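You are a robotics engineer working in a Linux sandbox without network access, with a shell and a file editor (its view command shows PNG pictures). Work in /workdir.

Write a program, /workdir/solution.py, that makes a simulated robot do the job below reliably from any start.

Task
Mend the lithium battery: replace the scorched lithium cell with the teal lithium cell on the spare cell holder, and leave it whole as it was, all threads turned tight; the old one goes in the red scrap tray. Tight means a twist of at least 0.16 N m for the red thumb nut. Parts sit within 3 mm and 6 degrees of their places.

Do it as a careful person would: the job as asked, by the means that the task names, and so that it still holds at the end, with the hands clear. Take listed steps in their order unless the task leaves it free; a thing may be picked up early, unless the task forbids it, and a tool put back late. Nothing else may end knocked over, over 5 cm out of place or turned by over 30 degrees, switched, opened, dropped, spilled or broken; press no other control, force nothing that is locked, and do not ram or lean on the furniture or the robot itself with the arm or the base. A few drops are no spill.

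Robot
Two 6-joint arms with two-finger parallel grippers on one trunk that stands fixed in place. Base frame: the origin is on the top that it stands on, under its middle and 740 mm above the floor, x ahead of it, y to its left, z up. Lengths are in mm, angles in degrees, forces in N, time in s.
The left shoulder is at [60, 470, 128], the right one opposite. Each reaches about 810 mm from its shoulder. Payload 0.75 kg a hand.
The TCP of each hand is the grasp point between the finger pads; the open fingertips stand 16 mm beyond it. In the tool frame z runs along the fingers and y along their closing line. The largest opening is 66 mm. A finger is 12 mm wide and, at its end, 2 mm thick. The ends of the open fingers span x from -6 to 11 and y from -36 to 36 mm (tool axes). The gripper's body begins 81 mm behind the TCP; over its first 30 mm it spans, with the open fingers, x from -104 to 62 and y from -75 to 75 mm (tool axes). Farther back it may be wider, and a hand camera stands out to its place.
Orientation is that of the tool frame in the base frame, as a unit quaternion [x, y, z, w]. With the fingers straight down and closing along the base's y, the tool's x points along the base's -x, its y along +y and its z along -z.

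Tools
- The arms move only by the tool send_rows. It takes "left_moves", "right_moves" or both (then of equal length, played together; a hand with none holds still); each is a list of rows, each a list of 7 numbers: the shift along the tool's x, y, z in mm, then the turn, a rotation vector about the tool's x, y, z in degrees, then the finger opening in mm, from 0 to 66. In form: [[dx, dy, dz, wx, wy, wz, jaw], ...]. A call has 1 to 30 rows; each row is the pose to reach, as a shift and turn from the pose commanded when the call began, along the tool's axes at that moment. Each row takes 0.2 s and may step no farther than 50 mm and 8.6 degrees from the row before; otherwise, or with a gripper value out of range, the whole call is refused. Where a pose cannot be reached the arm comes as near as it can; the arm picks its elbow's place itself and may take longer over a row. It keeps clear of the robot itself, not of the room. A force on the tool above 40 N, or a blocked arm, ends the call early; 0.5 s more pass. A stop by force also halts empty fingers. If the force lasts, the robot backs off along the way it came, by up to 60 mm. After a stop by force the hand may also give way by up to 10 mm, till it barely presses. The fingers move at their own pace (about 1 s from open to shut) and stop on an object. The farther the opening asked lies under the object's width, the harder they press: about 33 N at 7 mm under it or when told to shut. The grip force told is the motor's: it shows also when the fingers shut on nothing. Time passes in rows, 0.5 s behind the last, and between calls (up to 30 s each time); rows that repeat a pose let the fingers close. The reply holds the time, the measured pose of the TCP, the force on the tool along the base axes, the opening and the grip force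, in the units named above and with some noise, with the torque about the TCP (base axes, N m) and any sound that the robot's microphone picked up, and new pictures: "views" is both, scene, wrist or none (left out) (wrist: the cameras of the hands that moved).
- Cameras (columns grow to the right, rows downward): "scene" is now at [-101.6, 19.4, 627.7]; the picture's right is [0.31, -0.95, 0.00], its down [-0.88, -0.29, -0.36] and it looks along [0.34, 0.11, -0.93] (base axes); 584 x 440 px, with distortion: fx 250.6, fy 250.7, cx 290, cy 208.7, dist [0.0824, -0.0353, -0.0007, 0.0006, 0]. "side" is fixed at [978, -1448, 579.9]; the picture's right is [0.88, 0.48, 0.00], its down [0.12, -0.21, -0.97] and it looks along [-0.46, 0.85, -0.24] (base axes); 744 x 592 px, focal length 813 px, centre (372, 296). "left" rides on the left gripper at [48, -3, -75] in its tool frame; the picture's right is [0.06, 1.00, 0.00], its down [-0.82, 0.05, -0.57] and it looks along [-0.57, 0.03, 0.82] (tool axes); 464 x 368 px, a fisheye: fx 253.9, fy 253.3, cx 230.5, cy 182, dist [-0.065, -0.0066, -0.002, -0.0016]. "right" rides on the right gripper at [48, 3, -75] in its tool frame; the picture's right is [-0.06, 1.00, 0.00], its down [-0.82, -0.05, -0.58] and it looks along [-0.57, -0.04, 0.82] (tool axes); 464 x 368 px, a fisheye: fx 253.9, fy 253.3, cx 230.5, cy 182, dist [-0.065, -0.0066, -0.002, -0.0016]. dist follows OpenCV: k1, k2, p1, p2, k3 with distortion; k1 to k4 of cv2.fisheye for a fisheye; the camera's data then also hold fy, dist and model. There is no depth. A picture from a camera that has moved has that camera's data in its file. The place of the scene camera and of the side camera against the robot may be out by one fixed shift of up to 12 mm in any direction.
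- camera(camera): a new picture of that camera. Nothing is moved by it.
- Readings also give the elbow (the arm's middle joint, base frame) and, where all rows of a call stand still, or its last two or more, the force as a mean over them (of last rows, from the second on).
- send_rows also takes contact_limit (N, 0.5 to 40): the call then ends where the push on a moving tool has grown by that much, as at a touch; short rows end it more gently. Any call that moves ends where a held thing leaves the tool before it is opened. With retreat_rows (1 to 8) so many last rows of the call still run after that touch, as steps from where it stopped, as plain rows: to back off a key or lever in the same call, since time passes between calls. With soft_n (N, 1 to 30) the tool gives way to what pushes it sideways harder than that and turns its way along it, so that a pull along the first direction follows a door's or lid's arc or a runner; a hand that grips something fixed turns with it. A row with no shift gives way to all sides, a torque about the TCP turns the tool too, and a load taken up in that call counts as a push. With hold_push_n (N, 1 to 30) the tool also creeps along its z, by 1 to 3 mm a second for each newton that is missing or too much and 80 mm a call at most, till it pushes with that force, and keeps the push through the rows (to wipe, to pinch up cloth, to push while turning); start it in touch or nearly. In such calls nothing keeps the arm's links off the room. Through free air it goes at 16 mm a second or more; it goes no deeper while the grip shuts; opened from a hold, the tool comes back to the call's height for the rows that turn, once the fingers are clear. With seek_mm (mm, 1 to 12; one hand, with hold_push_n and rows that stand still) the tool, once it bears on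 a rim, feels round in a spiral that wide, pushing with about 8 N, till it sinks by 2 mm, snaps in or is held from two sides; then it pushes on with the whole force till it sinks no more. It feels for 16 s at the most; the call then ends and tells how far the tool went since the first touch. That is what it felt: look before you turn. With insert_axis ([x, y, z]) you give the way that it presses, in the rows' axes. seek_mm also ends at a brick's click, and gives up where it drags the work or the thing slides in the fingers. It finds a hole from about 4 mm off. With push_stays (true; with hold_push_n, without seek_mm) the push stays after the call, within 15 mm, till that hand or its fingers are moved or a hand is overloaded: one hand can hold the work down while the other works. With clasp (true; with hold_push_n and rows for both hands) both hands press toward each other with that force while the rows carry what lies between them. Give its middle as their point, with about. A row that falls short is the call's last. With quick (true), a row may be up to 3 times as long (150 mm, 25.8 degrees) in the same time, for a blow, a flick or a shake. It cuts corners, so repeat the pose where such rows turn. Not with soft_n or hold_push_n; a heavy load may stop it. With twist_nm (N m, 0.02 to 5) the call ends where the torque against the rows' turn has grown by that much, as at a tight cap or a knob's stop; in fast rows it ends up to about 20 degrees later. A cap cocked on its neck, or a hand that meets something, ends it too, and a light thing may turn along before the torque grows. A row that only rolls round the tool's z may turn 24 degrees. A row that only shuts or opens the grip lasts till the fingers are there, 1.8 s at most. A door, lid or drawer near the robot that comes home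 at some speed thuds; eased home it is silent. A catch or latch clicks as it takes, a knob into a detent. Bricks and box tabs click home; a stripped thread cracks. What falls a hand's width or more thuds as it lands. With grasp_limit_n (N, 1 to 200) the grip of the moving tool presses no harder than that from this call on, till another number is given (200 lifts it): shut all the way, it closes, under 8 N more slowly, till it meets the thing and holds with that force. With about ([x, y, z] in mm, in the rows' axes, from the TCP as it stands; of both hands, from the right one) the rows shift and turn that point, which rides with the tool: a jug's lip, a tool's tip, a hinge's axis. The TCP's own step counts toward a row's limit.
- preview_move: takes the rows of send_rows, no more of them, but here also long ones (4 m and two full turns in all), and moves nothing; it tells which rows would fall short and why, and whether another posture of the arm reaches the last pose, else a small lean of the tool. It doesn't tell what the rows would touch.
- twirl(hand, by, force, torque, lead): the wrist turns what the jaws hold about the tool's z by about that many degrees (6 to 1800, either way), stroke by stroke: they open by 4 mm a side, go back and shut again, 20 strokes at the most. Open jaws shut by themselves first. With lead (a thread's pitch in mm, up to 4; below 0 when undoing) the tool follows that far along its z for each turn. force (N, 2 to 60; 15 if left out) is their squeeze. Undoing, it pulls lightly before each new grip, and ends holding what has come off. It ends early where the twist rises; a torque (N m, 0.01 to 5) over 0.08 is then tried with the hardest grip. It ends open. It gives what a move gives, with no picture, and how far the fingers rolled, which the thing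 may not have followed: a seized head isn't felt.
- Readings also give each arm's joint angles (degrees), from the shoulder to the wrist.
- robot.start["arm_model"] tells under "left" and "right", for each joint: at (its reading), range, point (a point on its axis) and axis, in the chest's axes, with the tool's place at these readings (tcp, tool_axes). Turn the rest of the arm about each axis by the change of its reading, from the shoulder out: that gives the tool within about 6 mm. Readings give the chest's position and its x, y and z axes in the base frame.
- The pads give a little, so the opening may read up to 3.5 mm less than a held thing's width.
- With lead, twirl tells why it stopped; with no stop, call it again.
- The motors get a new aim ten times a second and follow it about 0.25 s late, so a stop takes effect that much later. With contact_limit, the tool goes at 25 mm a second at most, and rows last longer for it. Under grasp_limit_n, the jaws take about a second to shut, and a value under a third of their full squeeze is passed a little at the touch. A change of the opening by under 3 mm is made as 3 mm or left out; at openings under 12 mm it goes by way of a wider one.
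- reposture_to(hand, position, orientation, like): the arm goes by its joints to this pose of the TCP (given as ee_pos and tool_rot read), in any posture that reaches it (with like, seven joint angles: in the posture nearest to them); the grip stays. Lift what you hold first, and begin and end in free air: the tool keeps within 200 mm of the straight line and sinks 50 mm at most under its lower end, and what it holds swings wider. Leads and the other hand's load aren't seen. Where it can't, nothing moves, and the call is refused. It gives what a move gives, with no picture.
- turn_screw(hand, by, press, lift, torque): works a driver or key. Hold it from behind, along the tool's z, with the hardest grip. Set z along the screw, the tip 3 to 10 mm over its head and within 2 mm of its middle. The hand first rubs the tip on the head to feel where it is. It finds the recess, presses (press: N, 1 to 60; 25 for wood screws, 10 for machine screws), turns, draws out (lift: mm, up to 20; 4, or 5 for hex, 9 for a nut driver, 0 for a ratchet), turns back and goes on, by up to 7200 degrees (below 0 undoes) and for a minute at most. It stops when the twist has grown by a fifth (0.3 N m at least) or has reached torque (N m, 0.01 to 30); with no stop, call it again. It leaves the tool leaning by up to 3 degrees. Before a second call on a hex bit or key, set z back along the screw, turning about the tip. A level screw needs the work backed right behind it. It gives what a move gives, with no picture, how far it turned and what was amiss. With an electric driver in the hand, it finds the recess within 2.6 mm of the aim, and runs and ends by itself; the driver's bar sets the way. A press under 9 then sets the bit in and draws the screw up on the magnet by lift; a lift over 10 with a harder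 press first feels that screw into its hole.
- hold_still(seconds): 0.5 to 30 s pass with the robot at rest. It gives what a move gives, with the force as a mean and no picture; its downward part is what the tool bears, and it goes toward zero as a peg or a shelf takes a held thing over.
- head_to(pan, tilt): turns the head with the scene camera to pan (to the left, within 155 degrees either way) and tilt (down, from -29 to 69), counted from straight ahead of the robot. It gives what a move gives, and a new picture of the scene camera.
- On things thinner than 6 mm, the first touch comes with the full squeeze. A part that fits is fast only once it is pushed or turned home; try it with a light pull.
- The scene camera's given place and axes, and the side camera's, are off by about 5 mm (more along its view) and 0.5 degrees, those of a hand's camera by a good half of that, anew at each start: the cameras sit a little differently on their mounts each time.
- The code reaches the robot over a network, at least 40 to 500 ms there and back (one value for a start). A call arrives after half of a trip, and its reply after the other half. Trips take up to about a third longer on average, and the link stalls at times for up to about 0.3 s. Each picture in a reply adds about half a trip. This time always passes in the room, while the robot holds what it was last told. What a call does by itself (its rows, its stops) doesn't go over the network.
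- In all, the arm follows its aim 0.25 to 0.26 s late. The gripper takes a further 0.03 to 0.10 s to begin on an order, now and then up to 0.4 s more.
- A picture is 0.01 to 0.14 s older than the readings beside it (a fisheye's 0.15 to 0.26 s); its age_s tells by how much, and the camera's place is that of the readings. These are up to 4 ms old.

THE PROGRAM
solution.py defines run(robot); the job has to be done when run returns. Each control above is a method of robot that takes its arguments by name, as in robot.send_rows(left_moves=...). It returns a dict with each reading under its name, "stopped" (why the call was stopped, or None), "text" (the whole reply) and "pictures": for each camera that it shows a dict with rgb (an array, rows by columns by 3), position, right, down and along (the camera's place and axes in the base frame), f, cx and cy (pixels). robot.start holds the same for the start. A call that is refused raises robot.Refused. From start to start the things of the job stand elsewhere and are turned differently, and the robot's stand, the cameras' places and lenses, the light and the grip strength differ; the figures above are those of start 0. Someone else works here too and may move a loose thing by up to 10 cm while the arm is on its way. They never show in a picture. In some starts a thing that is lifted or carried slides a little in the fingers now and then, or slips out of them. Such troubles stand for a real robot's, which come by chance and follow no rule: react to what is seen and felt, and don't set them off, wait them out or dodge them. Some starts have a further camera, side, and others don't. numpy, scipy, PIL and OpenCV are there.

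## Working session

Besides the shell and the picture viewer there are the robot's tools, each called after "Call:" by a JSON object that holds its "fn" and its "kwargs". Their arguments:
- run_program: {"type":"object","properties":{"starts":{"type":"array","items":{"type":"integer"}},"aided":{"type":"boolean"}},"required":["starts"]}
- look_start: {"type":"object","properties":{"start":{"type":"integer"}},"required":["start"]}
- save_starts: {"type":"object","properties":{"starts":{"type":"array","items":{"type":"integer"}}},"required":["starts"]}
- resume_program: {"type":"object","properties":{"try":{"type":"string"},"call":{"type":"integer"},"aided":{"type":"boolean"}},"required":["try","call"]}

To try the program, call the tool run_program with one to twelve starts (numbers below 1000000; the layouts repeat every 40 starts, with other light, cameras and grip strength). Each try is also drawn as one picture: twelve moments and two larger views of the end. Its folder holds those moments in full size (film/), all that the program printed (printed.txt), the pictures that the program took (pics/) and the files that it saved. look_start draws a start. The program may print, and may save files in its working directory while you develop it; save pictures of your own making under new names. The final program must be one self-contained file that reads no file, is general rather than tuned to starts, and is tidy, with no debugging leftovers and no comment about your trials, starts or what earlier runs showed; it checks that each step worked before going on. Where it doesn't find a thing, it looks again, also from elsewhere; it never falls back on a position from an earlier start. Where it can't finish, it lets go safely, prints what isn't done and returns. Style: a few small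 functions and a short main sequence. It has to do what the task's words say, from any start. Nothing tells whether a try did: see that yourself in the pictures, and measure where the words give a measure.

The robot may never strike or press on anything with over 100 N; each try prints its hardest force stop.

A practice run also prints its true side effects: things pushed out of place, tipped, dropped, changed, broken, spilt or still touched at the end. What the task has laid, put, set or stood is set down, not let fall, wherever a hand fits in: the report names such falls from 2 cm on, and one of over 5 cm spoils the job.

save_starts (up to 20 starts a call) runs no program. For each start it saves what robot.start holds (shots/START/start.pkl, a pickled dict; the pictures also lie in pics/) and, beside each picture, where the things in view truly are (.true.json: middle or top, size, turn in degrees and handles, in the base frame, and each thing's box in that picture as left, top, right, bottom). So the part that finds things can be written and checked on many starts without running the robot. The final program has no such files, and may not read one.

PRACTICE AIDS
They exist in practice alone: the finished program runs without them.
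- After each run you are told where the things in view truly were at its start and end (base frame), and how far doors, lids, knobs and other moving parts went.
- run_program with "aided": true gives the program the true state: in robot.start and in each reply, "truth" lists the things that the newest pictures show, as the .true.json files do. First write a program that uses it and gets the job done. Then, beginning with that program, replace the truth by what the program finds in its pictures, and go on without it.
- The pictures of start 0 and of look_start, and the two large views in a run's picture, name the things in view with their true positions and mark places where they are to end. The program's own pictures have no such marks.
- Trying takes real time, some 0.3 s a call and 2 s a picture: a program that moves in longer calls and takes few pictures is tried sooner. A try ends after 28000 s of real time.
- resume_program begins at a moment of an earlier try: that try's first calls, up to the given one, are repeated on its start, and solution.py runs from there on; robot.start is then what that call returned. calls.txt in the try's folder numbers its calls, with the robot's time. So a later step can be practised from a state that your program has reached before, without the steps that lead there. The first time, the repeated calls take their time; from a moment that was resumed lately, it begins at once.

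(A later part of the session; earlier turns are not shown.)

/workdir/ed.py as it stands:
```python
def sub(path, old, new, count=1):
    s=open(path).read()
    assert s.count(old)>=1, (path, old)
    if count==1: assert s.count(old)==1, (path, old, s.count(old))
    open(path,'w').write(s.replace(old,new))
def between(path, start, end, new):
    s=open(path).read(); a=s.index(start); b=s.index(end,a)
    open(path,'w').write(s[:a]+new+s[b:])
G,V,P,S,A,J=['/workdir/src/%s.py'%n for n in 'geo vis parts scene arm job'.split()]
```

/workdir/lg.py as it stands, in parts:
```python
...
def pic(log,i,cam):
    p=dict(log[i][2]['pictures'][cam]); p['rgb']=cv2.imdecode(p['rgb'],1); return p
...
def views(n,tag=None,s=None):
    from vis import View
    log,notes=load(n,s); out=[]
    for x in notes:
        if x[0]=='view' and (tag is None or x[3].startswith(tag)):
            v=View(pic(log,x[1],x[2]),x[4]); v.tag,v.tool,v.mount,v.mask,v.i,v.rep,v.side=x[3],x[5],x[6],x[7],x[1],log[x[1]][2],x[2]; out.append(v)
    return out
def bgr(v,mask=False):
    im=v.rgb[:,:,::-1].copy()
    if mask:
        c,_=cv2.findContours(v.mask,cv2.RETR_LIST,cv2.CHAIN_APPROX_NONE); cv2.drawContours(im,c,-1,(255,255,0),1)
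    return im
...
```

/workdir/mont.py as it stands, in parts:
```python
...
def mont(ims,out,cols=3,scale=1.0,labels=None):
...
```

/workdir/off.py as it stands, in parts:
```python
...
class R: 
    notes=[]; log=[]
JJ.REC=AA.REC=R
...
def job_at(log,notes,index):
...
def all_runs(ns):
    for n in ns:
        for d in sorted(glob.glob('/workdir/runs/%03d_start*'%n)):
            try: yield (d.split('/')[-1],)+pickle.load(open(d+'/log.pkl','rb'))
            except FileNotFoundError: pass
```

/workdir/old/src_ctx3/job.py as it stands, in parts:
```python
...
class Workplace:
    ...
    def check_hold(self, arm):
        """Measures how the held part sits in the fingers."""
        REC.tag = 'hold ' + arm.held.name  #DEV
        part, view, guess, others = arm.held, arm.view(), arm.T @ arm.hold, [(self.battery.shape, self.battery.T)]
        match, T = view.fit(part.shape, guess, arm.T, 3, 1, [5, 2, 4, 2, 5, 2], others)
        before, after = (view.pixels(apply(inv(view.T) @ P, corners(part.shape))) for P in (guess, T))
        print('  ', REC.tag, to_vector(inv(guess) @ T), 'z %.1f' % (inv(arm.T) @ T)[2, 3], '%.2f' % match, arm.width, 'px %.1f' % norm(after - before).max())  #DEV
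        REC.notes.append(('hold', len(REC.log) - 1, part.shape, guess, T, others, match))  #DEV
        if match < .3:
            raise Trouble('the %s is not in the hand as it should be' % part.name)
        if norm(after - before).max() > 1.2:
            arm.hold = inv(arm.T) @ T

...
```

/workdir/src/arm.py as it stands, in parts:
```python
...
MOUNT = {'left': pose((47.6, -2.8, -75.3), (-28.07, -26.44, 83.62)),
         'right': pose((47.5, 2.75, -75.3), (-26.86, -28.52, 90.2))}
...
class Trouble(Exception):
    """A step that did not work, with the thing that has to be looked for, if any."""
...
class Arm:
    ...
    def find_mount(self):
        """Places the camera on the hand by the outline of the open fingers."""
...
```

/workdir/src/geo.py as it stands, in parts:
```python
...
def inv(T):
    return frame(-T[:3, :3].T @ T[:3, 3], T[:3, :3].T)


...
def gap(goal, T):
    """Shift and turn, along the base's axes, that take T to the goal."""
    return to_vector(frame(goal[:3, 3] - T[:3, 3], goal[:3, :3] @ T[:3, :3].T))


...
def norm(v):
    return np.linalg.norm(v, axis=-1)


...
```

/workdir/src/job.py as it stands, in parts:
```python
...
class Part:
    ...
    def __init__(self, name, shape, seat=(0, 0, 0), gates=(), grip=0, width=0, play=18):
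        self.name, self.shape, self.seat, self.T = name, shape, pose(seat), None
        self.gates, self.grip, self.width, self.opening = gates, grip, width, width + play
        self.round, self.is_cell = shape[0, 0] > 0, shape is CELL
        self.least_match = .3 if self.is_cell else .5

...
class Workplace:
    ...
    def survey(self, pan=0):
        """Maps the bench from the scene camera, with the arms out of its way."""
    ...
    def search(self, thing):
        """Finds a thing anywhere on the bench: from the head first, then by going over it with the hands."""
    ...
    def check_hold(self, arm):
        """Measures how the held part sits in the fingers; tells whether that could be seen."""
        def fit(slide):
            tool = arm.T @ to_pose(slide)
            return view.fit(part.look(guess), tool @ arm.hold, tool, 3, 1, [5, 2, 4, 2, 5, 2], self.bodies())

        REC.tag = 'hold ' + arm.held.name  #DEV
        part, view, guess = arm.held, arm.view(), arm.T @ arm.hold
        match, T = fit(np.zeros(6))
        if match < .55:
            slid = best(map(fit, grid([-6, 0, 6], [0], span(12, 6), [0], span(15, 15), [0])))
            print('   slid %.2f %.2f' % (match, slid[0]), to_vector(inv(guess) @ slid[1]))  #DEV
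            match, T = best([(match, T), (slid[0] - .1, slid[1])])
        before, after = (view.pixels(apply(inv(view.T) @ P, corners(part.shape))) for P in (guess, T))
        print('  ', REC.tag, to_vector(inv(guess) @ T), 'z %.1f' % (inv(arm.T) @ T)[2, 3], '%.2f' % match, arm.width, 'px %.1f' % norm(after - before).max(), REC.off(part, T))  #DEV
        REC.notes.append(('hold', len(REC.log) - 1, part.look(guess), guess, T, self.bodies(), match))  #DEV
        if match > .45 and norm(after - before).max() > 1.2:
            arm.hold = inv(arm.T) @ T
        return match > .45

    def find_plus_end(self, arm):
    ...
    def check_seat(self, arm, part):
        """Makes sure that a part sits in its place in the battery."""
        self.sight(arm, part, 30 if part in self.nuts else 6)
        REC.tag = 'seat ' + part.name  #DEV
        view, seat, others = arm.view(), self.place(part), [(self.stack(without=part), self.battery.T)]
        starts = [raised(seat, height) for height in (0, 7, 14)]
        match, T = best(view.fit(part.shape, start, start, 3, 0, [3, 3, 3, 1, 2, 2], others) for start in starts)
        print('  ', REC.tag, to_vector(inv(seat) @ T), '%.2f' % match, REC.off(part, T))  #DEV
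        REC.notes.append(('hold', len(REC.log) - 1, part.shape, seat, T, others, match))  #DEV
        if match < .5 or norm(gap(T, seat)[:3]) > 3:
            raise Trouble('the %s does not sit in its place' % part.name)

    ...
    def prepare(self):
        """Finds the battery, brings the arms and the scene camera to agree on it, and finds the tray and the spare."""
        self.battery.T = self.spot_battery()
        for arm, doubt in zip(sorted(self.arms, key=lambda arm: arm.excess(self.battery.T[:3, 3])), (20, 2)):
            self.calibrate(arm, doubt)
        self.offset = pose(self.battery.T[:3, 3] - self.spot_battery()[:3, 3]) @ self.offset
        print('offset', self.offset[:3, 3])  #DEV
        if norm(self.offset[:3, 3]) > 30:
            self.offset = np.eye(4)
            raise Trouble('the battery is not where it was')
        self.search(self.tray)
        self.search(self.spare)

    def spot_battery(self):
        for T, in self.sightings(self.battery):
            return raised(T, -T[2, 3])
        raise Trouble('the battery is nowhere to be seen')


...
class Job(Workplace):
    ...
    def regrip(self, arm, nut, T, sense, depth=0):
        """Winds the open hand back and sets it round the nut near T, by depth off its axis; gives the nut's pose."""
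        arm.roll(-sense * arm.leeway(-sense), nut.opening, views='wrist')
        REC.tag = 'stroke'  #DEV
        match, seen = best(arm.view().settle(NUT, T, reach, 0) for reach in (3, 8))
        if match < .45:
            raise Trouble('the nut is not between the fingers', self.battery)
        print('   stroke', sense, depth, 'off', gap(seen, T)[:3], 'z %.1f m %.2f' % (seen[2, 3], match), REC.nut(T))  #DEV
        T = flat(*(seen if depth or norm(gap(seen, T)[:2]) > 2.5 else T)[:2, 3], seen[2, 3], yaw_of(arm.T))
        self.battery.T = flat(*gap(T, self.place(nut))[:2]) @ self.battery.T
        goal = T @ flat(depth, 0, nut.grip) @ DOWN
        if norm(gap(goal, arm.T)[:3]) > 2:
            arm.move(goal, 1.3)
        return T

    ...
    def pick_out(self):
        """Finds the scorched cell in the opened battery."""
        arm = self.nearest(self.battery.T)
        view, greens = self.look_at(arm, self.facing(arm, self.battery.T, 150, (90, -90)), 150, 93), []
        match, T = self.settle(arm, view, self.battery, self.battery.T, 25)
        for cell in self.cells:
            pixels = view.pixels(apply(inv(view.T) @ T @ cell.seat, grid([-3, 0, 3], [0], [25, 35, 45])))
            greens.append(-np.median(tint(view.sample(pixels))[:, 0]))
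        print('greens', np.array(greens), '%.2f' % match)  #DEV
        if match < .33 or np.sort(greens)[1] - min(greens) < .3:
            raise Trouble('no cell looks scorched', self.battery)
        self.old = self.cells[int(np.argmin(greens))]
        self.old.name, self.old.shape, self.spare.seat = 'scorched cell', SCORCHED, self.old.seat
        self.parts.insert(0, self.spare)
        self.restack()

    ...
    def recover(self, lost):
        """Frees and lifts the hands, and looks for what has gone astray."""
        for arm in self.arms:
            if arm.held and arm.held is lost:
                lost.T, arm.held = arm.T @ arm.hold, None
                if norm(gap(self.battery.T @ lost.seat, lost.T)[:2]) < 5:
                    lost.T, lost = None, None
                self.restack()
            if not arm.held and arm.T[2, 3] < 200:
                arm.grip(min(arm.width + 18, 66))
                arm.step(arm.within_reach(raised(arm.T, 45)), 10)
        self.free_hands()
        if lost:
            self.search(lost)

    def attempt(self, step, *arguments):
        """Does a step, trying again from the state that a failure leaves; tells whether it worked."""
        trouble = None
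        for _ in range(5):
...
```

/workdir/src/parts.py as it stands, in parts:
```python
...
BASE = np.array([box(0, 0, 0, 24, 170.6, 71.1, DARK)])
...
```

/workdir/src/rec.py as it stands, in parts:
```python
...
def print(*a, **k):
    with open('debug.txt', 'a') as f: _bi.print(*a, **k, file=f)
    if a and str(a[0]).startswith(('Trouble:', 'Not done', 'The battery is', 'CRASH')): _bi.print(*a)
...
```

```bash
cd /workdir && cat src/vis.py src/parts.py
```

```text
from geo import *
# ---------------------------------------------------------------- pictures and shapes

BENCH, GREY, DARK, BLACK = (135, 170, 125), (118, 116, 107), (58, 57, 52), (35, 30, 30)
RED, TEAL, BROWN, WHITE = (205, 60, 48), (56, 170, 150), (65, 45, 35), (225, 220, 210)
ORANGE, BLUE, BRASS, BEIGE = (230, 120, 35), (35, 65, 150), (200, 160, 70), (215, 205, 175)


def box(x, y, z0, z1, length, width, colour):
    return [0, x, y, (z0 + z1) / 2, length / 2, width / 2, (z1 - z0) / 2, *colour]


def rod(x, y, z0, z1, width, colour):
    return [1, *box(x, y, z0, z1, width, width, colour)[1:]]


def shifted(shape, place):
    return shape + np.r_[0, place, np.zeros(6)]


def corners(shape):
    return (shape[:, None, 1:4] + shape[:, None, 4:7] * grid([-1, 1], [-1, 1], [-1, 1])).reshape(-1, 3)


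def cast(shape, T, rays):
    """Distance and colour at which rays from the origin meet a shape placed at T."""
    eye, half = inv(T)[:3, 3] - shape[:, 1:4], shape[:, 4:7]
    d = (rays @ T[:3, :3])[:, None] + 1e-9
    near, far = (-eye - half * np.sign(d)) / d, (-eye + half * np.sign(d)) / d
    a, b = (d[..., :2] ** 2).sum(-1), (d[..., :2] * eye[:, :2]).sum(-1)
    square = b * b - a * ((eye[:, :2] ** 2).sum(-1) - half[:, 0] ** 2)
    root, is_rod = np.sqrt(abs(square)) * np.sign(square), shape[:, 0] > 0
    enter = np.where(is_rod, (-b - root) / a, near[..., :2].max(-1))
    leave = np.where(is_rod, (-b + root) / a, far[..., :2].min(-1))
    depth = np.maximum(enter, near[..., 2])
    depth[(depth > np.minimum(leave, far[..., 2])) | (depth < 0)] = 1e4
    hit = np.arange(len(rays)), depth.argmin(1)
    return depth[hit], shape[hit[1], 7:] * np.where(enter[hit] > near[..., 2][hit], .7, 1)[:, None]


def paint(bodies, rays):
    depth, colour = np.full(len(rays), 9e3), np.tile(np.array(BENCH, float), (len(rays), 1))
    for shape, T in bodies:
        d, c = cast(shape, T, rays)
        colour[d < depth] = c[d < depth]
        depth = np.minimum(depth, d)
    return depth, colour


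def outline(shape, eye):
    """Points on a shape's edges as seen from the eye, and the edges' directions."""
    rows = []
    for solid in shape:
        middle, half = solid[1:4], solid[4:7]
        levels = np.array([[0, 0, 1], [0, 0, -1]])[:2 if half[2] > .3 else 1]
        if solid[0]:
            angles = np.linspace(0, 2 * np.pi, max(12, int(4 * half[0])), endpoint=False)
            ring = np.c_[np.cos(angles), np.sin(angles), 0 * angles]
            rows += [np.c_[middle + (ring + z) * half, np.cross([0, 0, 1], ring)] for z in levels]
            x, y, _ = eye - middle
            angles = np.arctan2(y, x) + np.arccos(min(1, half[0] / np.hypot(x, y))) * np.array([1, -1])
            uprights, lines = np.c_[np.cos(angles), np.sin(angles), 0 * angles], []
        else:
            uprights = np.array([[1, 1, 0], [1, -1, 0], [-1, -1, 0], [-1, 1, 0]])
            lines = [(uprights[i] + z, uprights[i - 1] + z) for z in levels for i in range(4)]
        for a, b in lines + [(c - levels[0], c + levels[0]) for c in uprights]:
            count = int(norm((b - a) * half) / 2.5)
            along = (np.arange(count)[:, None] + .5) / max(count, 1)
            rows.append(np.c_[middle + (a + along * (b - a)) * half, np.tile(unit(b - a), (count, 1))])
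    return np.hsplit(np.vstack(rows), 2)


class View:
    """A picture with its lens; T is the camera's pose and mask the pixels that show the room."""

    def __init__(self, picture, T=None):
        self.rgb = picture['rgb']
        self.image = cv2.GaussianBlur(self.rgb.astype(np.float32), (0, 0), .7)
        self.fisheye, self.dist = picture.get('model') == 'fisheye', np.array(picture.get('dist', np.zeros(5)), float)
        fx, fy = picture['f'], picture.get('fy', picture['f'])
        self.K = np.array([[fx, 0, picture['cx']], [0, fy, picture['cy']], [0, 0, 1]])
        given = frame(picture['position'], np.c_[picture['right'], picture['down'], picture['along']])
        self.T = given if T is None else T
        self.mask = np.zeros(self.rgb.shape[:2], np.uint8)
        cv2.circle(self.mask, (int(picture['cx']), int(picture['cy'])), 245 if self.fisheye else 999, 1, -1)
        self.mask[:3] = self.mask[-3:] = self.mask[:, :3] = self.mask[:, -3:] = 0

    def pixels(self, points):
        """Where points in the camera's frame appear."""
        k, r = self.dist, norm(points[..., :2]) + 1e-9
        if self.fisheye:
            t = np.arctan2(r, points[..., 2])
            bent = t * np.polyval([*k[::-1], 1], t * t)
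        else:
            t = np.minimum(r / np.maximum(points[..., 2], 1e-3), 1.7)
            bent = t * np.polyval([k[4], k[1], k[0], 1], t * t)
        return points[..., :2] * (bent / r)[..., None] * np.diag(self.K)[:2] + self.K[:2, 2]

    def rays(self, pixels):
        undistort = cv2.fisheye.undistortPoints if self.fisheye else cv2.undistortPoints
        xy = undistort(np.array(pixels, float).reshape(-1, 1, 2), self.K, self.dist)[:, 0]
        return unit(np.c_[xy, np.ones(len(xy))])

    def sample(self, pixels, image=None):
        image, spots = self.image if image is None else image, pixels.reshape(len(pixels), -1, 2).astype(np.float32)
        values = cv2.remap(image, spots, None, cv2.INTER_CUBIC, borderMode=cv2.BORDER_REPLICATE)
        return values.reshape(*pixels.shape[:-1], -1)

    def shows(self, pixels):
        column, row = np.clip(np.round(pixels).astype(int), 0, np.array(self.mask.shape[::-1]) - 1).T
        return self.mask[row, column] > 0

    def across(self, T, points, directions):
        """Pixels of edge points and the edges' normals in the picture."""
        pixels = self.pixels(apply(T, points))
        along = unit(self.pixels(apply(T, points + .1 * directions)) - pixels)
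        return pixels, along[:, ::-1] * [-1, 1]

    def edges(self, shape, T, others=()):
        """The visible edge points of a shape at T (camera frame), with the change of colour due across each."""
        points, directions = outline(shape, inv(T)[:3, 3])
        pixels, normals = self.across(T, points, directions)
        seen, bodies = apply(T, points), [(shape, T), *others]
        keep = self.shows(pixels) & (seen[:, 2] > 10)
        keep[keep] = paint(bodies, unit(seen[keep]))[0] > norm(seen[keep]) - .5
        change = np.zeros_like(points)
        if keep.any():
            sides = [paint(bodies, self.rays((pixels + side * normals)[keep]))[1] for side in (1, -1)]
            change[keep] = sides[0] - sides[1]
        change -= .5 * change.mean(1, keepdims=True)
        keep = norm(change) > 15
        return points[keep], directions[keep], unit(change[keep])

    def snap(self, pixels, normals, change, reach):
        """The nearby pixels at which the colour changes as it should, and how clearly (0 to 1)."""
        steps = np.arange(-reach - 1, reach + 1.1, .5)
        profile = (self.sample(pixels[:, None] + normals[:, None] * steps[:, None]) * change[:, None]).sum(-1)
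        slope = profile[:, 2:] - profile[:, :-2]
        a, b, c, steps = slope[:, :-2], slope[:, 1:-1], slope[:, 2:], steps[2:-2]
        peaks = b * (b >= a) * (b >= c)
        peak = np.arange(len(b)), (peaks * np.exp(-.5 * (steps / reach) ** 2)).argmax(1)
        shift = steps[peak[1]] + .25 * np.clip((a - c)[peak] / np.minimum((a - 2 * b + c)[peak], -1e-6), -2, 2)
        return pixels + shift[:, None] * normals, np.clip((peaks[peak] - 3) / 10, 0, 1)

    def search(self, edges, poses, blur):
        """The pose among many whose edges match the picture best."""
        points, directions, change = (a[::len(a) // 150 + 1] for a in edges)
        step = self.across(poses[len(poses) // 2], points, directions)[1] * blur * 1.6
        image, scores = cv2.GaussianBlur(self.image, (0, 0), blur), []
        for some in np.array_split(poses, len(poses) // 2000 + 1):
            pixels = self.pixels(points @ some[:, :3, :3].transpose(0, 2, 1) + some[:, None, :3, 3])
            match = ((self.sample(pixels + step, image) - self.sample(pixels - step, image)) * change).sum(-1)
            scores.append(np.tanh(np.maximum(match, -10) / 40).mean(1))
        return poses[np.concatenate(scores).argmax()]

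    def refine(self, edges_at, prior, slack, T, reaches):
        """Pulls the pose T onto the edges in the picture; gives it, the share of edges met and their weight."""
        v, hold = to_vector(inv(prior) @ T), 1 / np.square(slack)
        for reach in reaches:
            points, directions, change = edges_at(prior @ to_pose(v))
            if len(points) < 12:
                return T, 0, np.diag(hold)
            pixels, normals = self.across(prior @ to_pose(v), points, directions)
            found, clear = self.snap(pixels, normals, change, reach)

            def miss(v):
                return ((self.pixels(apply(prior @ to_pose(v), points)) - found) * normals).sum(1)

            for _ in range(4):
                r = miss(v)
                J = np.stack([miss(v + .01 * e) - r for e in np.eye(6)], 1) / .01
                weighted = J.T * clear / (4 + (8 * r / reach) ** 2)
                v = v - np.linalg.solve(weighted @ J + np.diag(hold), weighted @ r + hold * v)
        self.last = points, prior @ to_pose(v), clear * (abs(miss(v)) < 1)  #DEV
        return prior @ to_pose(v), np.mean(clear * (abs(miss(v)) < 1)), weighted @ J

    def fit(self, shape, guess, pivot, reach, turn, slack, others=()):
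        """Match and pose of a shape that lies within reach and turn of the guess, along the pivot's axes."""
        to_camera, inside = inv(self.T), inv(pivot) @ guess
        others = [(s, to_camera @ T) for s, T in others]

        def edges_at(T):
            points, directions, change = self.edges(shape, T @ inside, others)
            return apply(inside, points), directions @ inside[:3, :3].T, change

        T = prior = to_camera @ pivot
        for blur in (3, 1.2):
            edges, step = edges_at(T), 1.6 * blur * norm(prior[:3, 3]) / self.K[0, 0]
            if len(edges[0]) < 12:
                return 0, guess
            swing = min(turn, np.degrees(step / abs(edges[0][:, :2]).max())) or 1
            moves = grid(span(reach, step), span(reach, step), [0], span(turn, swing))
            T = self.search(edges, T @ np.array([flat(*move) for move in moves]), blur)
            reach, turn = min(reach, 1.5 * step), min(turn, 1.5 * swing)
        T, match, self.weight = self.refine(edges_at, prior, slack, T, (5, 3, 2, 1.5))
        return match, self.T @ T @ inside

    def settle(self, shape, guess, reach, turn, others=(), rise=2):
        """Match and pose of a shape that rests level, within about rise of the guessed height."""
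        points = apply(guess, corners(shape))
        pivot = flat(*points.mean(0)[:2], points[:, 2].max(), yaw_of(guess))
        match, T = self.fit(shape, guess, pivot, reach, turn, [9 + reach, 9 + reach, rise, .7, .7, .1 + turn], others)
        move = inv(pivot) @ T @ inv(guess) @ pivot
        return match, pivot @ flat(*move[:3, 3], yaw_of(move)) @ inv(pivot) @ guess

from vis import *

# ---------------------------------------------------------------- the shapes of the things

SOCKETS = (-31.5, -10.5, 10.5, 31.5)
BASE = np.array([box(0, 0, 0, 24, 170.6, 71.1, DARK)])
POSTS = np.array([box(0, 0, 24, 104, 140, 30, BRASS)])
CELL = np.array([rod(0, 0, 0, 65, 18.4, TEAL), rod(0, 0, 65, 65.1, 14.9, WHITE)])
SCORCHED = np.array([rod(0, 0, 0, 65, 18.4, BROWN), CELL[1]])
SPACER = np.array([box(0, 0, 0, 13, 139.8, 30.3, ORANGE)] + [rod(x, 0, 13, 13.1, 11.55, GREY) for x in SOCKETS])
BOARD = np.array([box(0, 0, 4, 6.5, 139.8, 27.3, BLUE), box(0, 0, 6.5, 18, 31.9, 18, BEIGE)]
                 + [box(x, y, 6.5, 6.8, 5.6, 5.6, BLACK) for x in (34, -34) for y in (6, -6)]
                 + [box(x, 0, 6.5, 6.7, 24, 2.1, BRASS) for x in (32.2, -32.2)])
HOOD = np.array([box(0, 0, 0, 36, 152.4, 40.7, GREY)] + [box(7 * i, 0, 36, 36.2, 2, 24, BLACK) for i in range(-5, 6)])
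NUT = np.array([rod(0, 0, 5.6, 12.9, 23.2, RED), rod(0, 0, 12.9, 13, 5.2, BLACK)])
TRAY = np.array([box(0, 0, 0, 28, 130, 100, RED)])
```

```bash
cd /workdir && python3 - <<'E'
import glob,re,collections
import numpy as np
H=collections.defaultdict(list)
for f in sorted(glob.glob('runs/04[6-9]*/debug.txt')+glob.glob('runs/0[56]*/debug.txt')):
    step=''
    for l in open(f):
        if l.startswith('=='): step=l.split()[1]
        m=re.match(r'\s+(hold [a-z ]+) \[(.*)\] z [-\d.]+ ([\d.]+)',l) or re.match(r'\s+(seat [a-z ]+) \[(.*)\] ([\d.]+)',l) or re.match(r'\s+(stroke) (.*) m ([\d.]+)',l) or re.match(r'\s+(cal) \[(.*)\] ([\d.]+)',l) or re.match(r'(greens) \[(.*)\] ([\d.]+)',l) or re.match(r'(mount) \w+ \[(.*)\] ([\d.]+)',l)
        if m: H[m.group(1)].append((float(m.group(3)),f[5:-10],step,m.group(2)))
        m=re.match(r'(left|right) \[(.*)\] ([\d.]+)',l)
        if m: H['-calmiss'].append((-float(m.group(3)),f[5:-10],step,m.group(2)))
        m=re.match(r'\s+redness ([-\d.]+)',l)
        if m: H['redness'].append((float(m.group(1)),f[5:-10]))
        m=re.match(r'greens \[(.*)\]',l)
        if m: g=np.sort(np.array(m.group(1).split(),float)); H['greengap'].append((round(g[1]-g[0],2),f[5:-10]))
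for k,v in H.items():
    v.sort(); print('==',k,len(v),np.round(np.percentile([x[0] for x in v],[1,5,25,50]),2))
    for x in v[:6 if k!='redness' else 30]: print('     ',*x)
E
```

```text
== mount 209 [0.69 0.8  0.97 0.99]
      0.67 054_start1023  -0.6  1.9  2.2  0.  -0.   0.1
      0.68 048_start92  -5.   0.7  4.5 -0.1 -0.3  0. 
      0.69 057_start1040  -2.4  0.7 -0.7 -0.1 -0.2 -0.1
      0.7 059_start1052  -1.  -2.2 -0.9  0.3  0.1  0.2
      0.71 055_start1030   2.8  1.9 -6.6  0.1  0.2 -0. 
      0.75 061_start1070   0.8  1.6 -2.2  0.1  0.2  0. 
== cal 1045 [0.8  0.84 0.88 0.91]
      0.75 054_start1020  -0.5  0.7 -0.2  0.3 -0.   0.1
      0.75 061_start1057   0.8 -0.5 -0.5 -0.  -0.3 -0. 
      0.76 046_start82   1.8  0.6 -0.4  0.5 -0.6  0. 
      0.76 060_start1057   0.9  0.1 -0.9  0.2 -0.4  0.1
      0.78 061_start1072  -1.1 -1.5 -0.4 -0.2  0.3 -0. 
      0.78 061_start1072  -1.6  0.7 -0.7  0.3  0.5  0.1
== -calmiss 209 [-1.   -0.77 -0.6  -0.47]
      -1.34 061_start1070   0.   1.1 -2.9 -2.   2.  -1.1 -0.   0.1
      -1.05 048_start102  -1.6  0.9 -2.3  2.3 -0.1 -2.2 -0.  -0. 
      -1.01 060_start1062  -1.5  0.7 -1.8  2.2 -0.4 -1.9 -0.   0. 
      -0.92 054_start1022  -1.6  0.9 -2.   2.4 -0.5 -2.5 -0.   0. 
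      -0.9 055_start1035  -0.2 -0.  -0.1  2.1  0.5 -1.9 -0.   0. 
      -0.86 061_start1079   1.  -0.3  0.1  3.2 -1.6 -1.4 -0.   0. 
== stroke 3187 [0.58 0.63 0.7  0.76]
      0.47 054_start1020 13 1 0.0 off [-0.7  1.6 -0.4] z 99.5
      0.48 054_start1020 13 1 2.5 off [-0.9  0.7 -0.6] z 97.6
      0.49 054_start1020 13 1 2.5 off [ 0.2  0.5 -0.8] z 96.3
      0.5 060_start1060 13 1 0.0 off [ 0.1  2.6 -0.8] z 97.7
      0.5 060_start1060 13 1 0.0 off [-1.2  1.6 -0.2] z 99.3
      0.51 054_start1020 13 1 0.0 off [-0.4  0.6 -0.1] z 100.3
== hold nut 1060 [0.56 0.62 0.7  0.75]
      0.46 046_start85 1  0.3 -0.   1.2 -0.1 -0.1  0. 
      0.51 054_start1019 1  0.2 -0.6  1.1 -0.2 -0.2 -0. 
      0.52 048_start89 13  0.7 -0.7 -1.  -0.5 -0.6  0. 
      0.54 048_start98 1 -0.1  0.6  3.2 -0.9 -1.2  0. 
      0.54 060_start1060 13  0.1 -0.1 -0.   0.1  0.  -0. 
      0.55 059_start1045 1  1.  -0.9  0.6 -0.9 -1.   0. 
== hold hood 528 [0.88 0.91 0.94 0.97]
      0.84 061_start1076 11 -0.6  0.  -6.1  0.1  1.6 -0.3
      0.88 048_start89 3 -0.1 -0.3 -0.  -0.1  0.2  0. 
      0.88 048_start92 11  0.  -0.9 -0.4 -0.   0.2  0.2
      0.88 048_start92 3 -0.  -0.1  0.  -0.   0.   0. 
      0.88 059_start1052 3  0.   0.   0.   0.1  0.  -0. 
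      0.88 062_start1105 11  0.1  0.  -0.   0.  -0.1  0. 
== hold board 519 [0.71 0.74 0.79 0.81]
      0.67 053_start1010 10 -2.2 -1.2 -3.  -0.5  1.6  0.1
      0.67 059_start1055 10 -0.6 -0.2 -4.7 -0.1  0.2 -0.3
      0.68 054_start1023 4 -0.1  0.  -0.2 -0.1  0.7 -0. 
      0.7 054_start1023 10 -0.6 -0.1 -0.4 -0.  -0.3 -0.2
      0.7 055_start1025 4 -1.1 -1.   1.3 -0.4  1.1 -0.1
      0.71 061_start1075 4 -1.   0.   2.  -0.   0.9  0. 
== hold spacer 536 [0.85 0.89 0.91 0.93]
      0.6 054_start1019 9   1.5   0.2  -0.    0.4 -11.1  -0.4
      0.62 054_start1019 9  0.   0.1  0.1  0.2  0.2 -0.1
      0.7 054_start1019 9 -0.4 -0.2  0.2  0.   0.9 -0.1
      0.8 059_start1056 9 -2.9 -0.3  2.4  0.2 29.8  2. 
      0.83 055_start1031 9 -2.5 -0.2  0.6  0.  18.5  0.7
      0.85 048_start89 9 -0.1  0.1 -0.2  0.2  0.2 -0. 
== greens 104 [0.41 0.47 0.5  0.53]
      0.4 060_start1060 6  1.  -0.2  1.1  1. 
      0.41 060_start1069 6  0.9 -0.4  1.   1. 
      0.43 055_start1030 6  1.2  1.1 -0.3  1. 
      0.43 055_start1034 6  0.9 -0.3  1.1  1. 
      0.45 046_start84 6  1.2 -0.3  1.2  1.2
      0.47 054_start1016 6  0.9 -0.3  0.9  1. 
== greengap 104 [1.  1.1 1.3 1.4]
      1.0 057_start1028
      1.0 057_start1068
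      1.1 055_start1031
      1.1 057_start1043
      1.1 057_start1071
      1.1 059_start1051
== hold scorched cell 260 [0.46 0.53 0.62 0.72]
      0.36 057_start1036 7  -7.7  -1.4 -10.1  -1.1   2.6   0. 
      0.43 061_start1076 7 -4.3 -0.7 -2.6 -0.7  2.1  0. 
      0.45 061_start1057 7 -1.9  0.3 -1.1 -0.6  0.2 -0. 
      0.47 062_start1072 7 -1.9 -0.4 -1.3 -0.6  1.   0. 
      0.49 062_start1121 7   0.2   0.2 -15.4   0.6   0.1  -0. 
      0.51 048_start93 7  4.8 -0.9 -4.2 -0.5 -1.   0. 
== hold spare cell 377 [0.55 0.59 0.68 0.75]
      0.07 053_start1010  -0.6 -0.7 -1.4 -0.2  0.2  0.1
      0.46 053_start1010  -1.3 -0.2 -0.4 -0.2  1.3  0. 
      0.51 060_start1060 8  0.1 -0.2  0.9 -0.3 -0.3 -0. 
      0.54 054_start1020 8  -0.4  -1.   -2.7  -2.1 -11.1  -0.3
      0.55 046_start86 8  0.6 -0.   0.9 -0.  -1.   0. 
      0.55 054_start1020 8  0.6 -0.4  0.3 -0.3 -0.3  0. 
== seat spare cell 105 [0.59 0.6  0.68 0.75]
      0.56 062_start1093 8 -0.1  0.4 -0.9  0.   0.5  0. 
      0.59 055_start1027 8 -0.2  0.4 -0.6 -0.1  0.4  0. 
      0.59 062_start1107 8  0.7 -0.2 -1.1  0.2  0.   0. 
      0.6 055_start1033 8 -0.2  0.  -0.4  0.1  0.4 -0. 
      0.6 057_start1039 8  0.1  0.4 -0.2  0.   0.3 -0. 
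      0.6 060_start1060 8  0.4 -0.  -0.7  0.2  0.  -0. 
== seat spacer 103 [0.94 0.95 0.98 0.99]
      0.93 054_start1016 9 -0.6 -0.  -1.2 -0.   0.4 -0.2
      0.94 059_start1056 9  0.  -0.  -0.  -0.1 -0.3 -0. 
      0.95 048_start95 9  0.5  0.  -1.1  0.  -0.5 -0.1
      0.95 053_start1010 9  0.5 -0.  -1.   0.  -0.5 -0. 
      0.95 054_start1020 9  0.2  0.  -0.3  0.  -0.4  0.1
      0.95 059_start1052 9 -0.4 -0.  -0.9  0.1  0.5  0.1
== seat board 103 [0.85 0.88 0.94 0.97]
      0.83 054_start1018 10  0.1 -0.   0.2 -0.2 -0.1 -0.1
      0.85 048_start92 10 -0.1  0.1  0.2  0.3  0.1  0. 
      0.85 061_start1081 10 -0.3 -0.   0.8  0.1  0.2 -0. 
      0.87 060_start1060 10 -0.4  0.1  1.   0.   0.1 -0. 
      0.88 062_start1093 10 -0.  -0.   0.1 -0.1 -0.  -0.1
      0.88 062_start1121 10 -0.7 -0.   1.7 -0.4  0.7  0.1
== seat hood 102 [0.83 0.85 0.91 0.94]
      0.82 054_start1023 11  0.2  0.1  0.2  0.1 -0.1 -0.1
      0.83 048_start93 11 -1.8  0.6  2.   0.1  1.4 -0.2
      0.83 054_start1020 11 -0.4  0.1  0.7 -0.1  0.4 -0.1
      0.84 054_start1013 11 -1.2 -0.3  1.3  0.1  1.2  0.2
      0.84 055_start1030 11  1.6  0.4  1.8 -0.1 -1.3  0.4
      0.85 062_start1100 11 -1.3  0.3  1.3 -0.1  1.3 -0.2
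== seat nut 208 [0.79 0.82 0.87 0.9 ]
      0.78 059_start1046 13  0.3 -0.3 -0.7 -0.  -0.1 -0. 
      0.78 059_start1049 13  0.  -0.1  0.2 -0.1 -0.2 -0. 
      0.79 046_start86 13 -0.2  0.3 -0.2  0.   0.1 -0. 
      0.79 060_start1067 12  0.3  0.5 -0.8 -0.1 -0.1 -0. 
      0.8 048_start102 13 -0.4  0.1 -0.5 -0.  -0.   0. 
      0.81 048_start88 13  0.1  0.3 -0.4 -0.  -0.1  0. 
== redness 10 [-0.01  0.03  0.1   0.12]
      -0.02 053_start1010
      0.09 054_start1020
      0.1 052_start1010
      0.11 059_start1050
      0.12 053_start1010
      0.12 060_start1060
      0.13 062_start1100
      0.16 061_start1057
      0.17 060_start1057
      0.18 054_start1017
```

```bash
cd /workdir && grep -n -E "^(left|right|Trouble|mount)|cal " runs/061_start1070/debug.txt | head -40 | cut -c1-120; python3 - <<'E'
from ed import *
sub(J,"self.least_match = .3 if self.is_cell else .5","self.least_match = .3 if self.is_cell else .4 if shape is BASE else .5")
sub(J,"""        if match > .45 and norm(after - before).max() > 1.2:
            arm.hold = inv(arm.T) @ T
        return match > .45
""","""        if match > .4 and norm(after - before).max() > 1.2:
            arm.hold = inv(arm.T) @ T
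        return match > .4
""")
sub(J,"if match < .5 or norm(gap(T, seat)[:3]) > 3:","if match < part.least_match or norm(gap(T, seat)[:3]) > 3:")
sub(J,"""        if match < .45:
            raise Trouble('the nut is not between""","""        if match < .3:
            raise Trouble('the nut is not between""")
sub(J,"if match < .33 or np.sort","if match < .28 or np.sort")
sub(J,"""        self.battery.T = self.spot_battery()
        for arm""","""        self.battery.T = self.spot_battery()
        self.survey()
        for arm""")
sub(J,"""        if lost:
            self.search(lost)
""","""        if lost:
            before = lost.T
            self.search(lost)
            if before is not None and norm(gap(lost.T, before)[:3]) < 10:
                lost.least_match *= .85  # It was there after all, so it shows poorly in this light.
""")
E
```

```text
2:mount left [-2.4 -1.7  7.8  0.5  0.1 -1. ] 0.78
3:   cal [-15.4  15.1  -8.4   2.    2.2   0.4] 0.90
4:   cal [-1.7 -1.3 -0.3 -0.1  0.4  0.1] 0.93
5:   cal [-3.8 -2.2  0.2  0.4  1.   0. ] 0.96
6:   cal [ 2.2  4.1 -0.8  0.   1.1 -0. ] 0.96
7:   cal [-2.1  1.1 -0.8 -0.   0.5 -0.3] 0.94
8:left [ 0.   1.1 -2.9 -2.   2.  -1.1 -0.   0.1] 1.34
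9:Trouble: the views of the battery do not agree
12:mount left [ 0.8  1.6 -2.2  0.1  0.2  0. ] 0.75
13:   cal [-1.6 -0.9 10.3  0.8  0.3  0.4] 0.90
14:   cal [-0.1 -0.3 -0.2 -0.   0.1 -0.1] 0.92
15:   cal [-0.9  1.4 -0.2  0.7  0.5  0. ] 0.96
16:   cal [-1.1 -0.9 -0.1 -0.4  0.4  0.1] 0.97
17:   cal [-1.6  0.1 -1.   0.2  0.4 -0.2] 0.94
18:left [-0.1  0.5 -0.5 -3.1 -0.1 -1.7 -0.  -0. ] 0.47
19:mount right [-1.7  0.1  1.6 -0.3 -0.2 -0.2] 0.99
20:   cal [-24.3  19.3  -3.2   3.7   2.8   1.8] 0.97
21:   cal [ 0.2 -0.4  1.8  0.3  0.   0.1] 0.92
22:   cal [ 1.2  0.   0.2  0.3 -0.7 -0.2] 0.95
23:   cal [-0.4  0.2  0.4  0.1 -0.   0. ] 0.96
24:   cal [-0.1  1.1 -0.8 -0.  -0.2 -0.1] 0.97
25:right [ 0.9  0.5 -1.6 -5.2  0.5  1.7 -0.1 -0. ] 0.75
```

```bash
cd /workdir && python3 - <<'E'
from off import *
ims=[];labs=[]
for run,s in ((61,1070),(54,1023),(57,1040)):
    V=views(run,None,s)
    k=[i for i,v in enumerate(V) if v.side=='left'][:3]
    for i in k+([6] if s==1070 else [k[2]+1]):
        ims.append(bgr(V[i],True)); labs.append('%d %d %s %s'%(s,V[i].i,V[i].side,V[i].tag))
mont(ims,'v/m.png',4,.8,labs)
E
```

```text
(no output)
```

View /workdir/v/m.png

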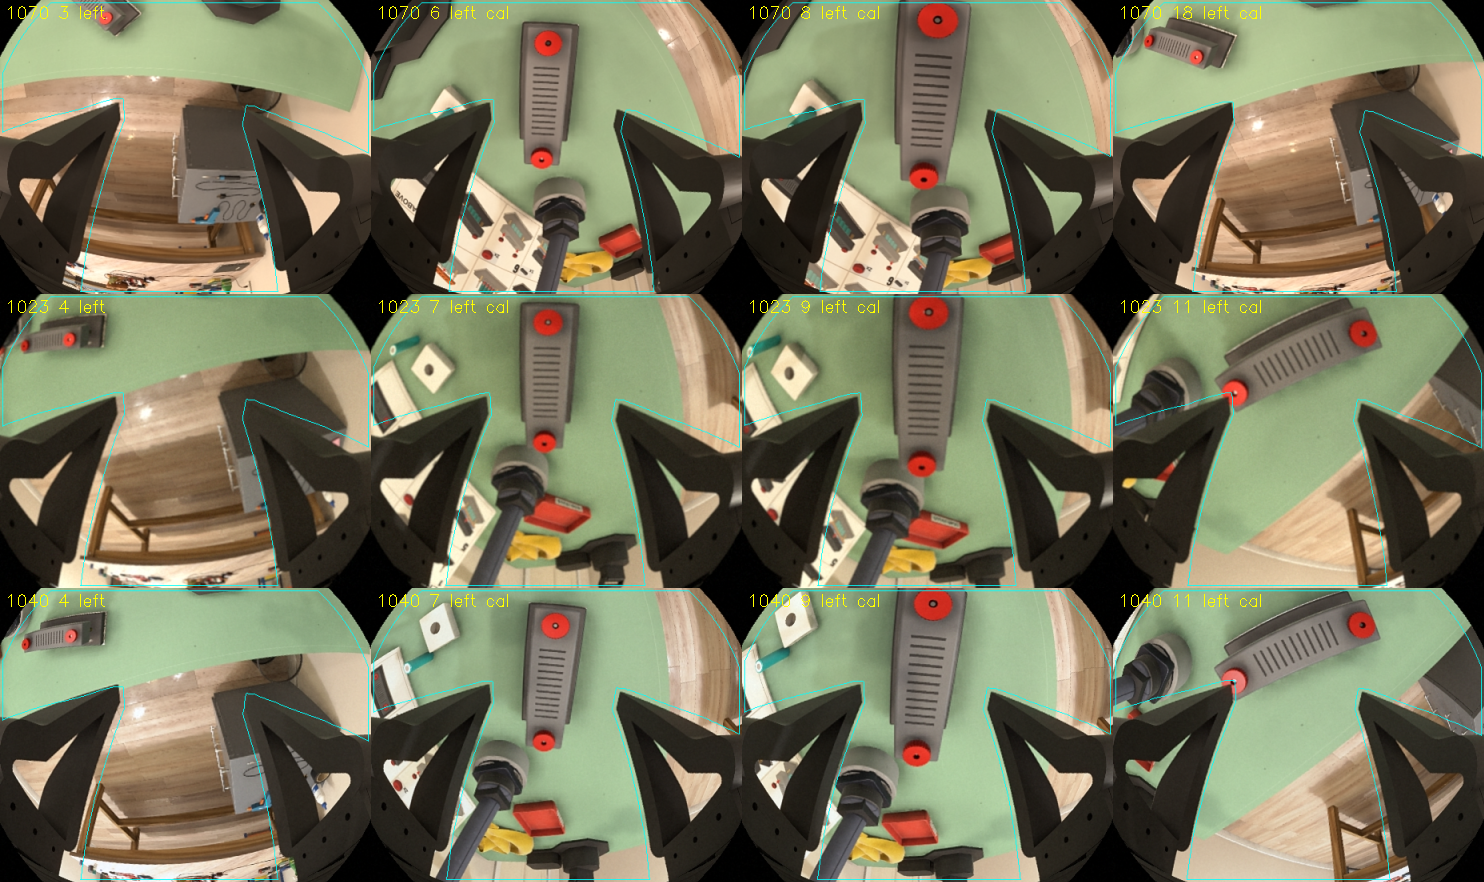

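```bash
cd /workdir && cat > mnt.py <<'E'
from off import *
import sys,builtins
res=[]
AA.print=lambda *a,**k: res.append(float(a[-1]))
for name,log,notes in all_runs([int(a) for a in sys.argv[1:]]):
    job=job_at(log,notes,1)
    if job is None: continue
    for arm in job.arms:
        V=[x for x in notes if x[0]=='view' and x[2]==arm.side][:3]
        final=arm.mount.copy(); out=[]
        for x in V:
            arm.grip=lambda *a,**k:None
            arm.reply={'pictures':{arm.side:pic(log,x[1],arm.side)}}; arm.mount=MOUNT[arm.side]; arm.width=66
            try: arm.find_mount()
            except Trouble: pass
            out.append((res[-1],arm.mount.copy()))
        d=lambda a,b: np.abs(gap(a,b))
        builtins.print(name,arm.side,' '.join('%.2f'%o[0] for o in out),' '.join('%.1f/%.1f'%(d(o[1],final)[:3].max(),d(o[1],final)[3:].max()) for o in out),flush=True)
E
(python3 mnt.py 62 60 57 54 > v/m0.txt & python3 mnt.py 61 59 55 48 > v/m1.txt; wait); cat v/m0.txt v/m1.txt | sort -k3,3n | head -16; echo; cat v/m0.txt v/m1.txt | sort -k4,4n | head -16; echo;  cat v/m0.txt v/m1.txt | tr '/' ' ' | sort -k8,8nr | head -10; cat v/m0.txt v/m1.txt | wc -l
```

```text
0Traceback (most recent call last):
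  File "/workdir/mnt.py", line 14, in <module>
    try: arm.find_mount()
         ~~~~~~~~~~~~~~^^
  File "/workdir/src/arm.py", line 262, in find_mount
    view = self.view()
  File "/workdir/src/arm.py", line 256, in view
    REC.notes.append(('view', len(REC.log) - 1, self.side, REC.tag, view.T, self.T, self.mount, view.mask))  #DEV
                                                           ^^^^^^^
AttributeError: type object 'R' has no attribute 'tag'
Traceback (most recent call last):
  File "/workdir/mnt.py", line 14, in <module>
    try: arm.find_mount()
         ~~~~~~~~~~~~~~^^
  File "/workdir/src/arm.py", line 262, in find_mount
    view = self.view()
  File "/workdir/src/arm.py", line 256, in view
    REC.notes.append(('view', len(REC.log) - 1, self.side, REC.tag, view.T, self.T, self.mount, view.mask))  #DEV
                                                           ^^^^^^^
AttributeError: type object 'R' has no attribute 'tag'
```

```bash
cd /workdir && sed -i 's/notes=\[\]; log=\[\]/notes=[]; log=[]; tag=""/' off.py; (python3 mnt.py 62 60 57 54 > v/m0.txt & python3 mnt.py 61 59 55 48 > v/m1.txt; wait); cat v/m0.txt v/m1.txt | sort -k3,3n | head -16; echo; cat v/m0.txt v/m1.txt | sort -k4,4n | head -16; echo;  cat v/m0.txt v/m1.txt | tr '/' ' ' | sort -k8,8nr | head -10; cat v/m0.txt v/m1.txt | wc -l
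```

```text
054_start1023 left 0.67 1.00 1.00 0.2/0.1 0.2/0.1 0.2/0.1
048_start92 left 0.68 0.96 0.97 0.5/0.3 0.4/0.3 0.4/0.3
057_start1040 left 0.69 1.00 1.00 0.3/0.2 0.4/0.2 0.4/0.3
059_start1052 left 0.70 0.97 0.98 0.9/0.7 0.9/0.7 0.9/0.7
055_start1030 left 0.71 1.00 1.00 0.6/0.3 0.5/0.3 0.5/0.3
061_start1080 left 0.75 0.97 0.94 0.4/0.3 0.4/0.2 0.3/0.2
055_start1024 left 0.77 0.84 0.92 0.7/0.5 0.7/0.4 0.7/0.4
061_start1070 left 0.78 0.99 1.00 9.7/0.9 0.4/0.2 0.5/0.3
054_start1012 left 0.79 0.96 0.97 0.1/0.3 0.1/0.3 0.1/0.3
060_start1064 left 0.80 0.86 0.93 0.6/0.3 0.6/0.4 0.6/0.3
060_start1063 left 0.81 0.97 0.98 0.4/0.2 0.4/0.2 0.3/0.2
062_start1107 right 0.86 0.95 0.92 0.2/0.1 0.3/0.2 0.1/0.1
060_start1060 left 0.89 0.80 0.85 0.2/0.4 0.4/0.4 0.3/0.4
054_start1014 left 0.90 0.90 0.90 1.2/1.0 1.1/0.9 1.2/0.9
057_start1043 left 0.90 0.99 1.00 0.6/0.3 0.7/0.3 0.8/0.4
054_start1020 left 0.91 0.77 0.85 0.7/0.4 1.1/0.7 0.7/0.4

062_start1100 left 1.00 0.76 0.94 0.4/0.4 0.4/0.4 0.4/0.4
054_start1020 left 0.91 0.77 0.85 0.7/0.4 1.1/0.7 0.7/0.4
060_start1060 left 0.89 0.80 0.85 0.2/0.4 0.4/0.4 0.3/0.4
055_start1024 left 0.77 0.84 0.92 0.7/0.5 0.7/0.4 0.7/0.4
060_start1067 left 1.00 0.85 0.98 0.6/0.3 0.6/0.3 0.5/0.3
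060_start1059 left 0.99 0.86 0.92 0.6/0.3 0.5/0.3 0.6/0.3
060_start1064 left 0.80 0.86 0.93 0.6/0.3 0.6/0.4 0.6/0.3
048_start99 left 1.00 0.88 0.91 0.5/0.4 0.5/0.4 0.4/0.4
054_start1019 left 0.99 0.88 0.92 0.3/0.2 0.3/0.2 0.4/0.2
055_start1024 right 1.00 0.88 0.78 0.2/0.3 0.3/0.6 6.8/1.1
059_start1052 right 0.96 0.88 0.91 0.3/0.4 0.4/0.4 0.4/0.4
062_start1107 left 1.00 0.88 0.97 0.1/0.2 0.1/0.3 0.1/0.3
055_start1027 left 0.99 0.89 0.95 0.4/0.2 0.3/0.2 0.3/0.2
061_start1081 right 0.98 0.89 0.95 0.0/0.2 0.1/0.3 0.1/0.3
048_start92 right 1.00 0.90 0.95 0.3/0.3 0.4/0.4 0.4/0.4
054_start1014 left 0.90 0.90 0.90 1.2/1.0 1.1/0.9 1.2/0.9

048_start94 left 1.00 0.99 0.99 1.6 1.2 1.6 1.2 1.6 1.2
059_start1054 left 0.97 0.96 0.95 1.4 0.9 1.5 1.0 1.4 0.9
048_start102 right 0.97 0.97 0.99 1.2 0.7 1.3 0.7 1.2 0.7
054_start1014 left 0.90 0.90 0.90 1.2 1.0 1.1 0.9 1.2 0.9
054_start1020 left 0.91 0.77 0.85 0.7 0.4 1.1 0.7 0.7 0.4
057_start1044 left 0.99 0.94 0.97 1.1 0.8 1.1 0.8 1.1 0.8
061_start1070 right 0.99 0.99 0.99 1.0 0.7 1.1 0.7 1.1 0.8
062_start1094 left 1.00 0.99 1.00 1.1 0.8 1.1 0.8 1.1 0.8
048_start89 right 1.00 1.00 1.00 1.0 0.7 1.0 0.7 1.0 0.7
055_start1030 right 0.99 0.99 0.97 1.0 0.7 1.0 0.7 1.0 0.7
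190
```

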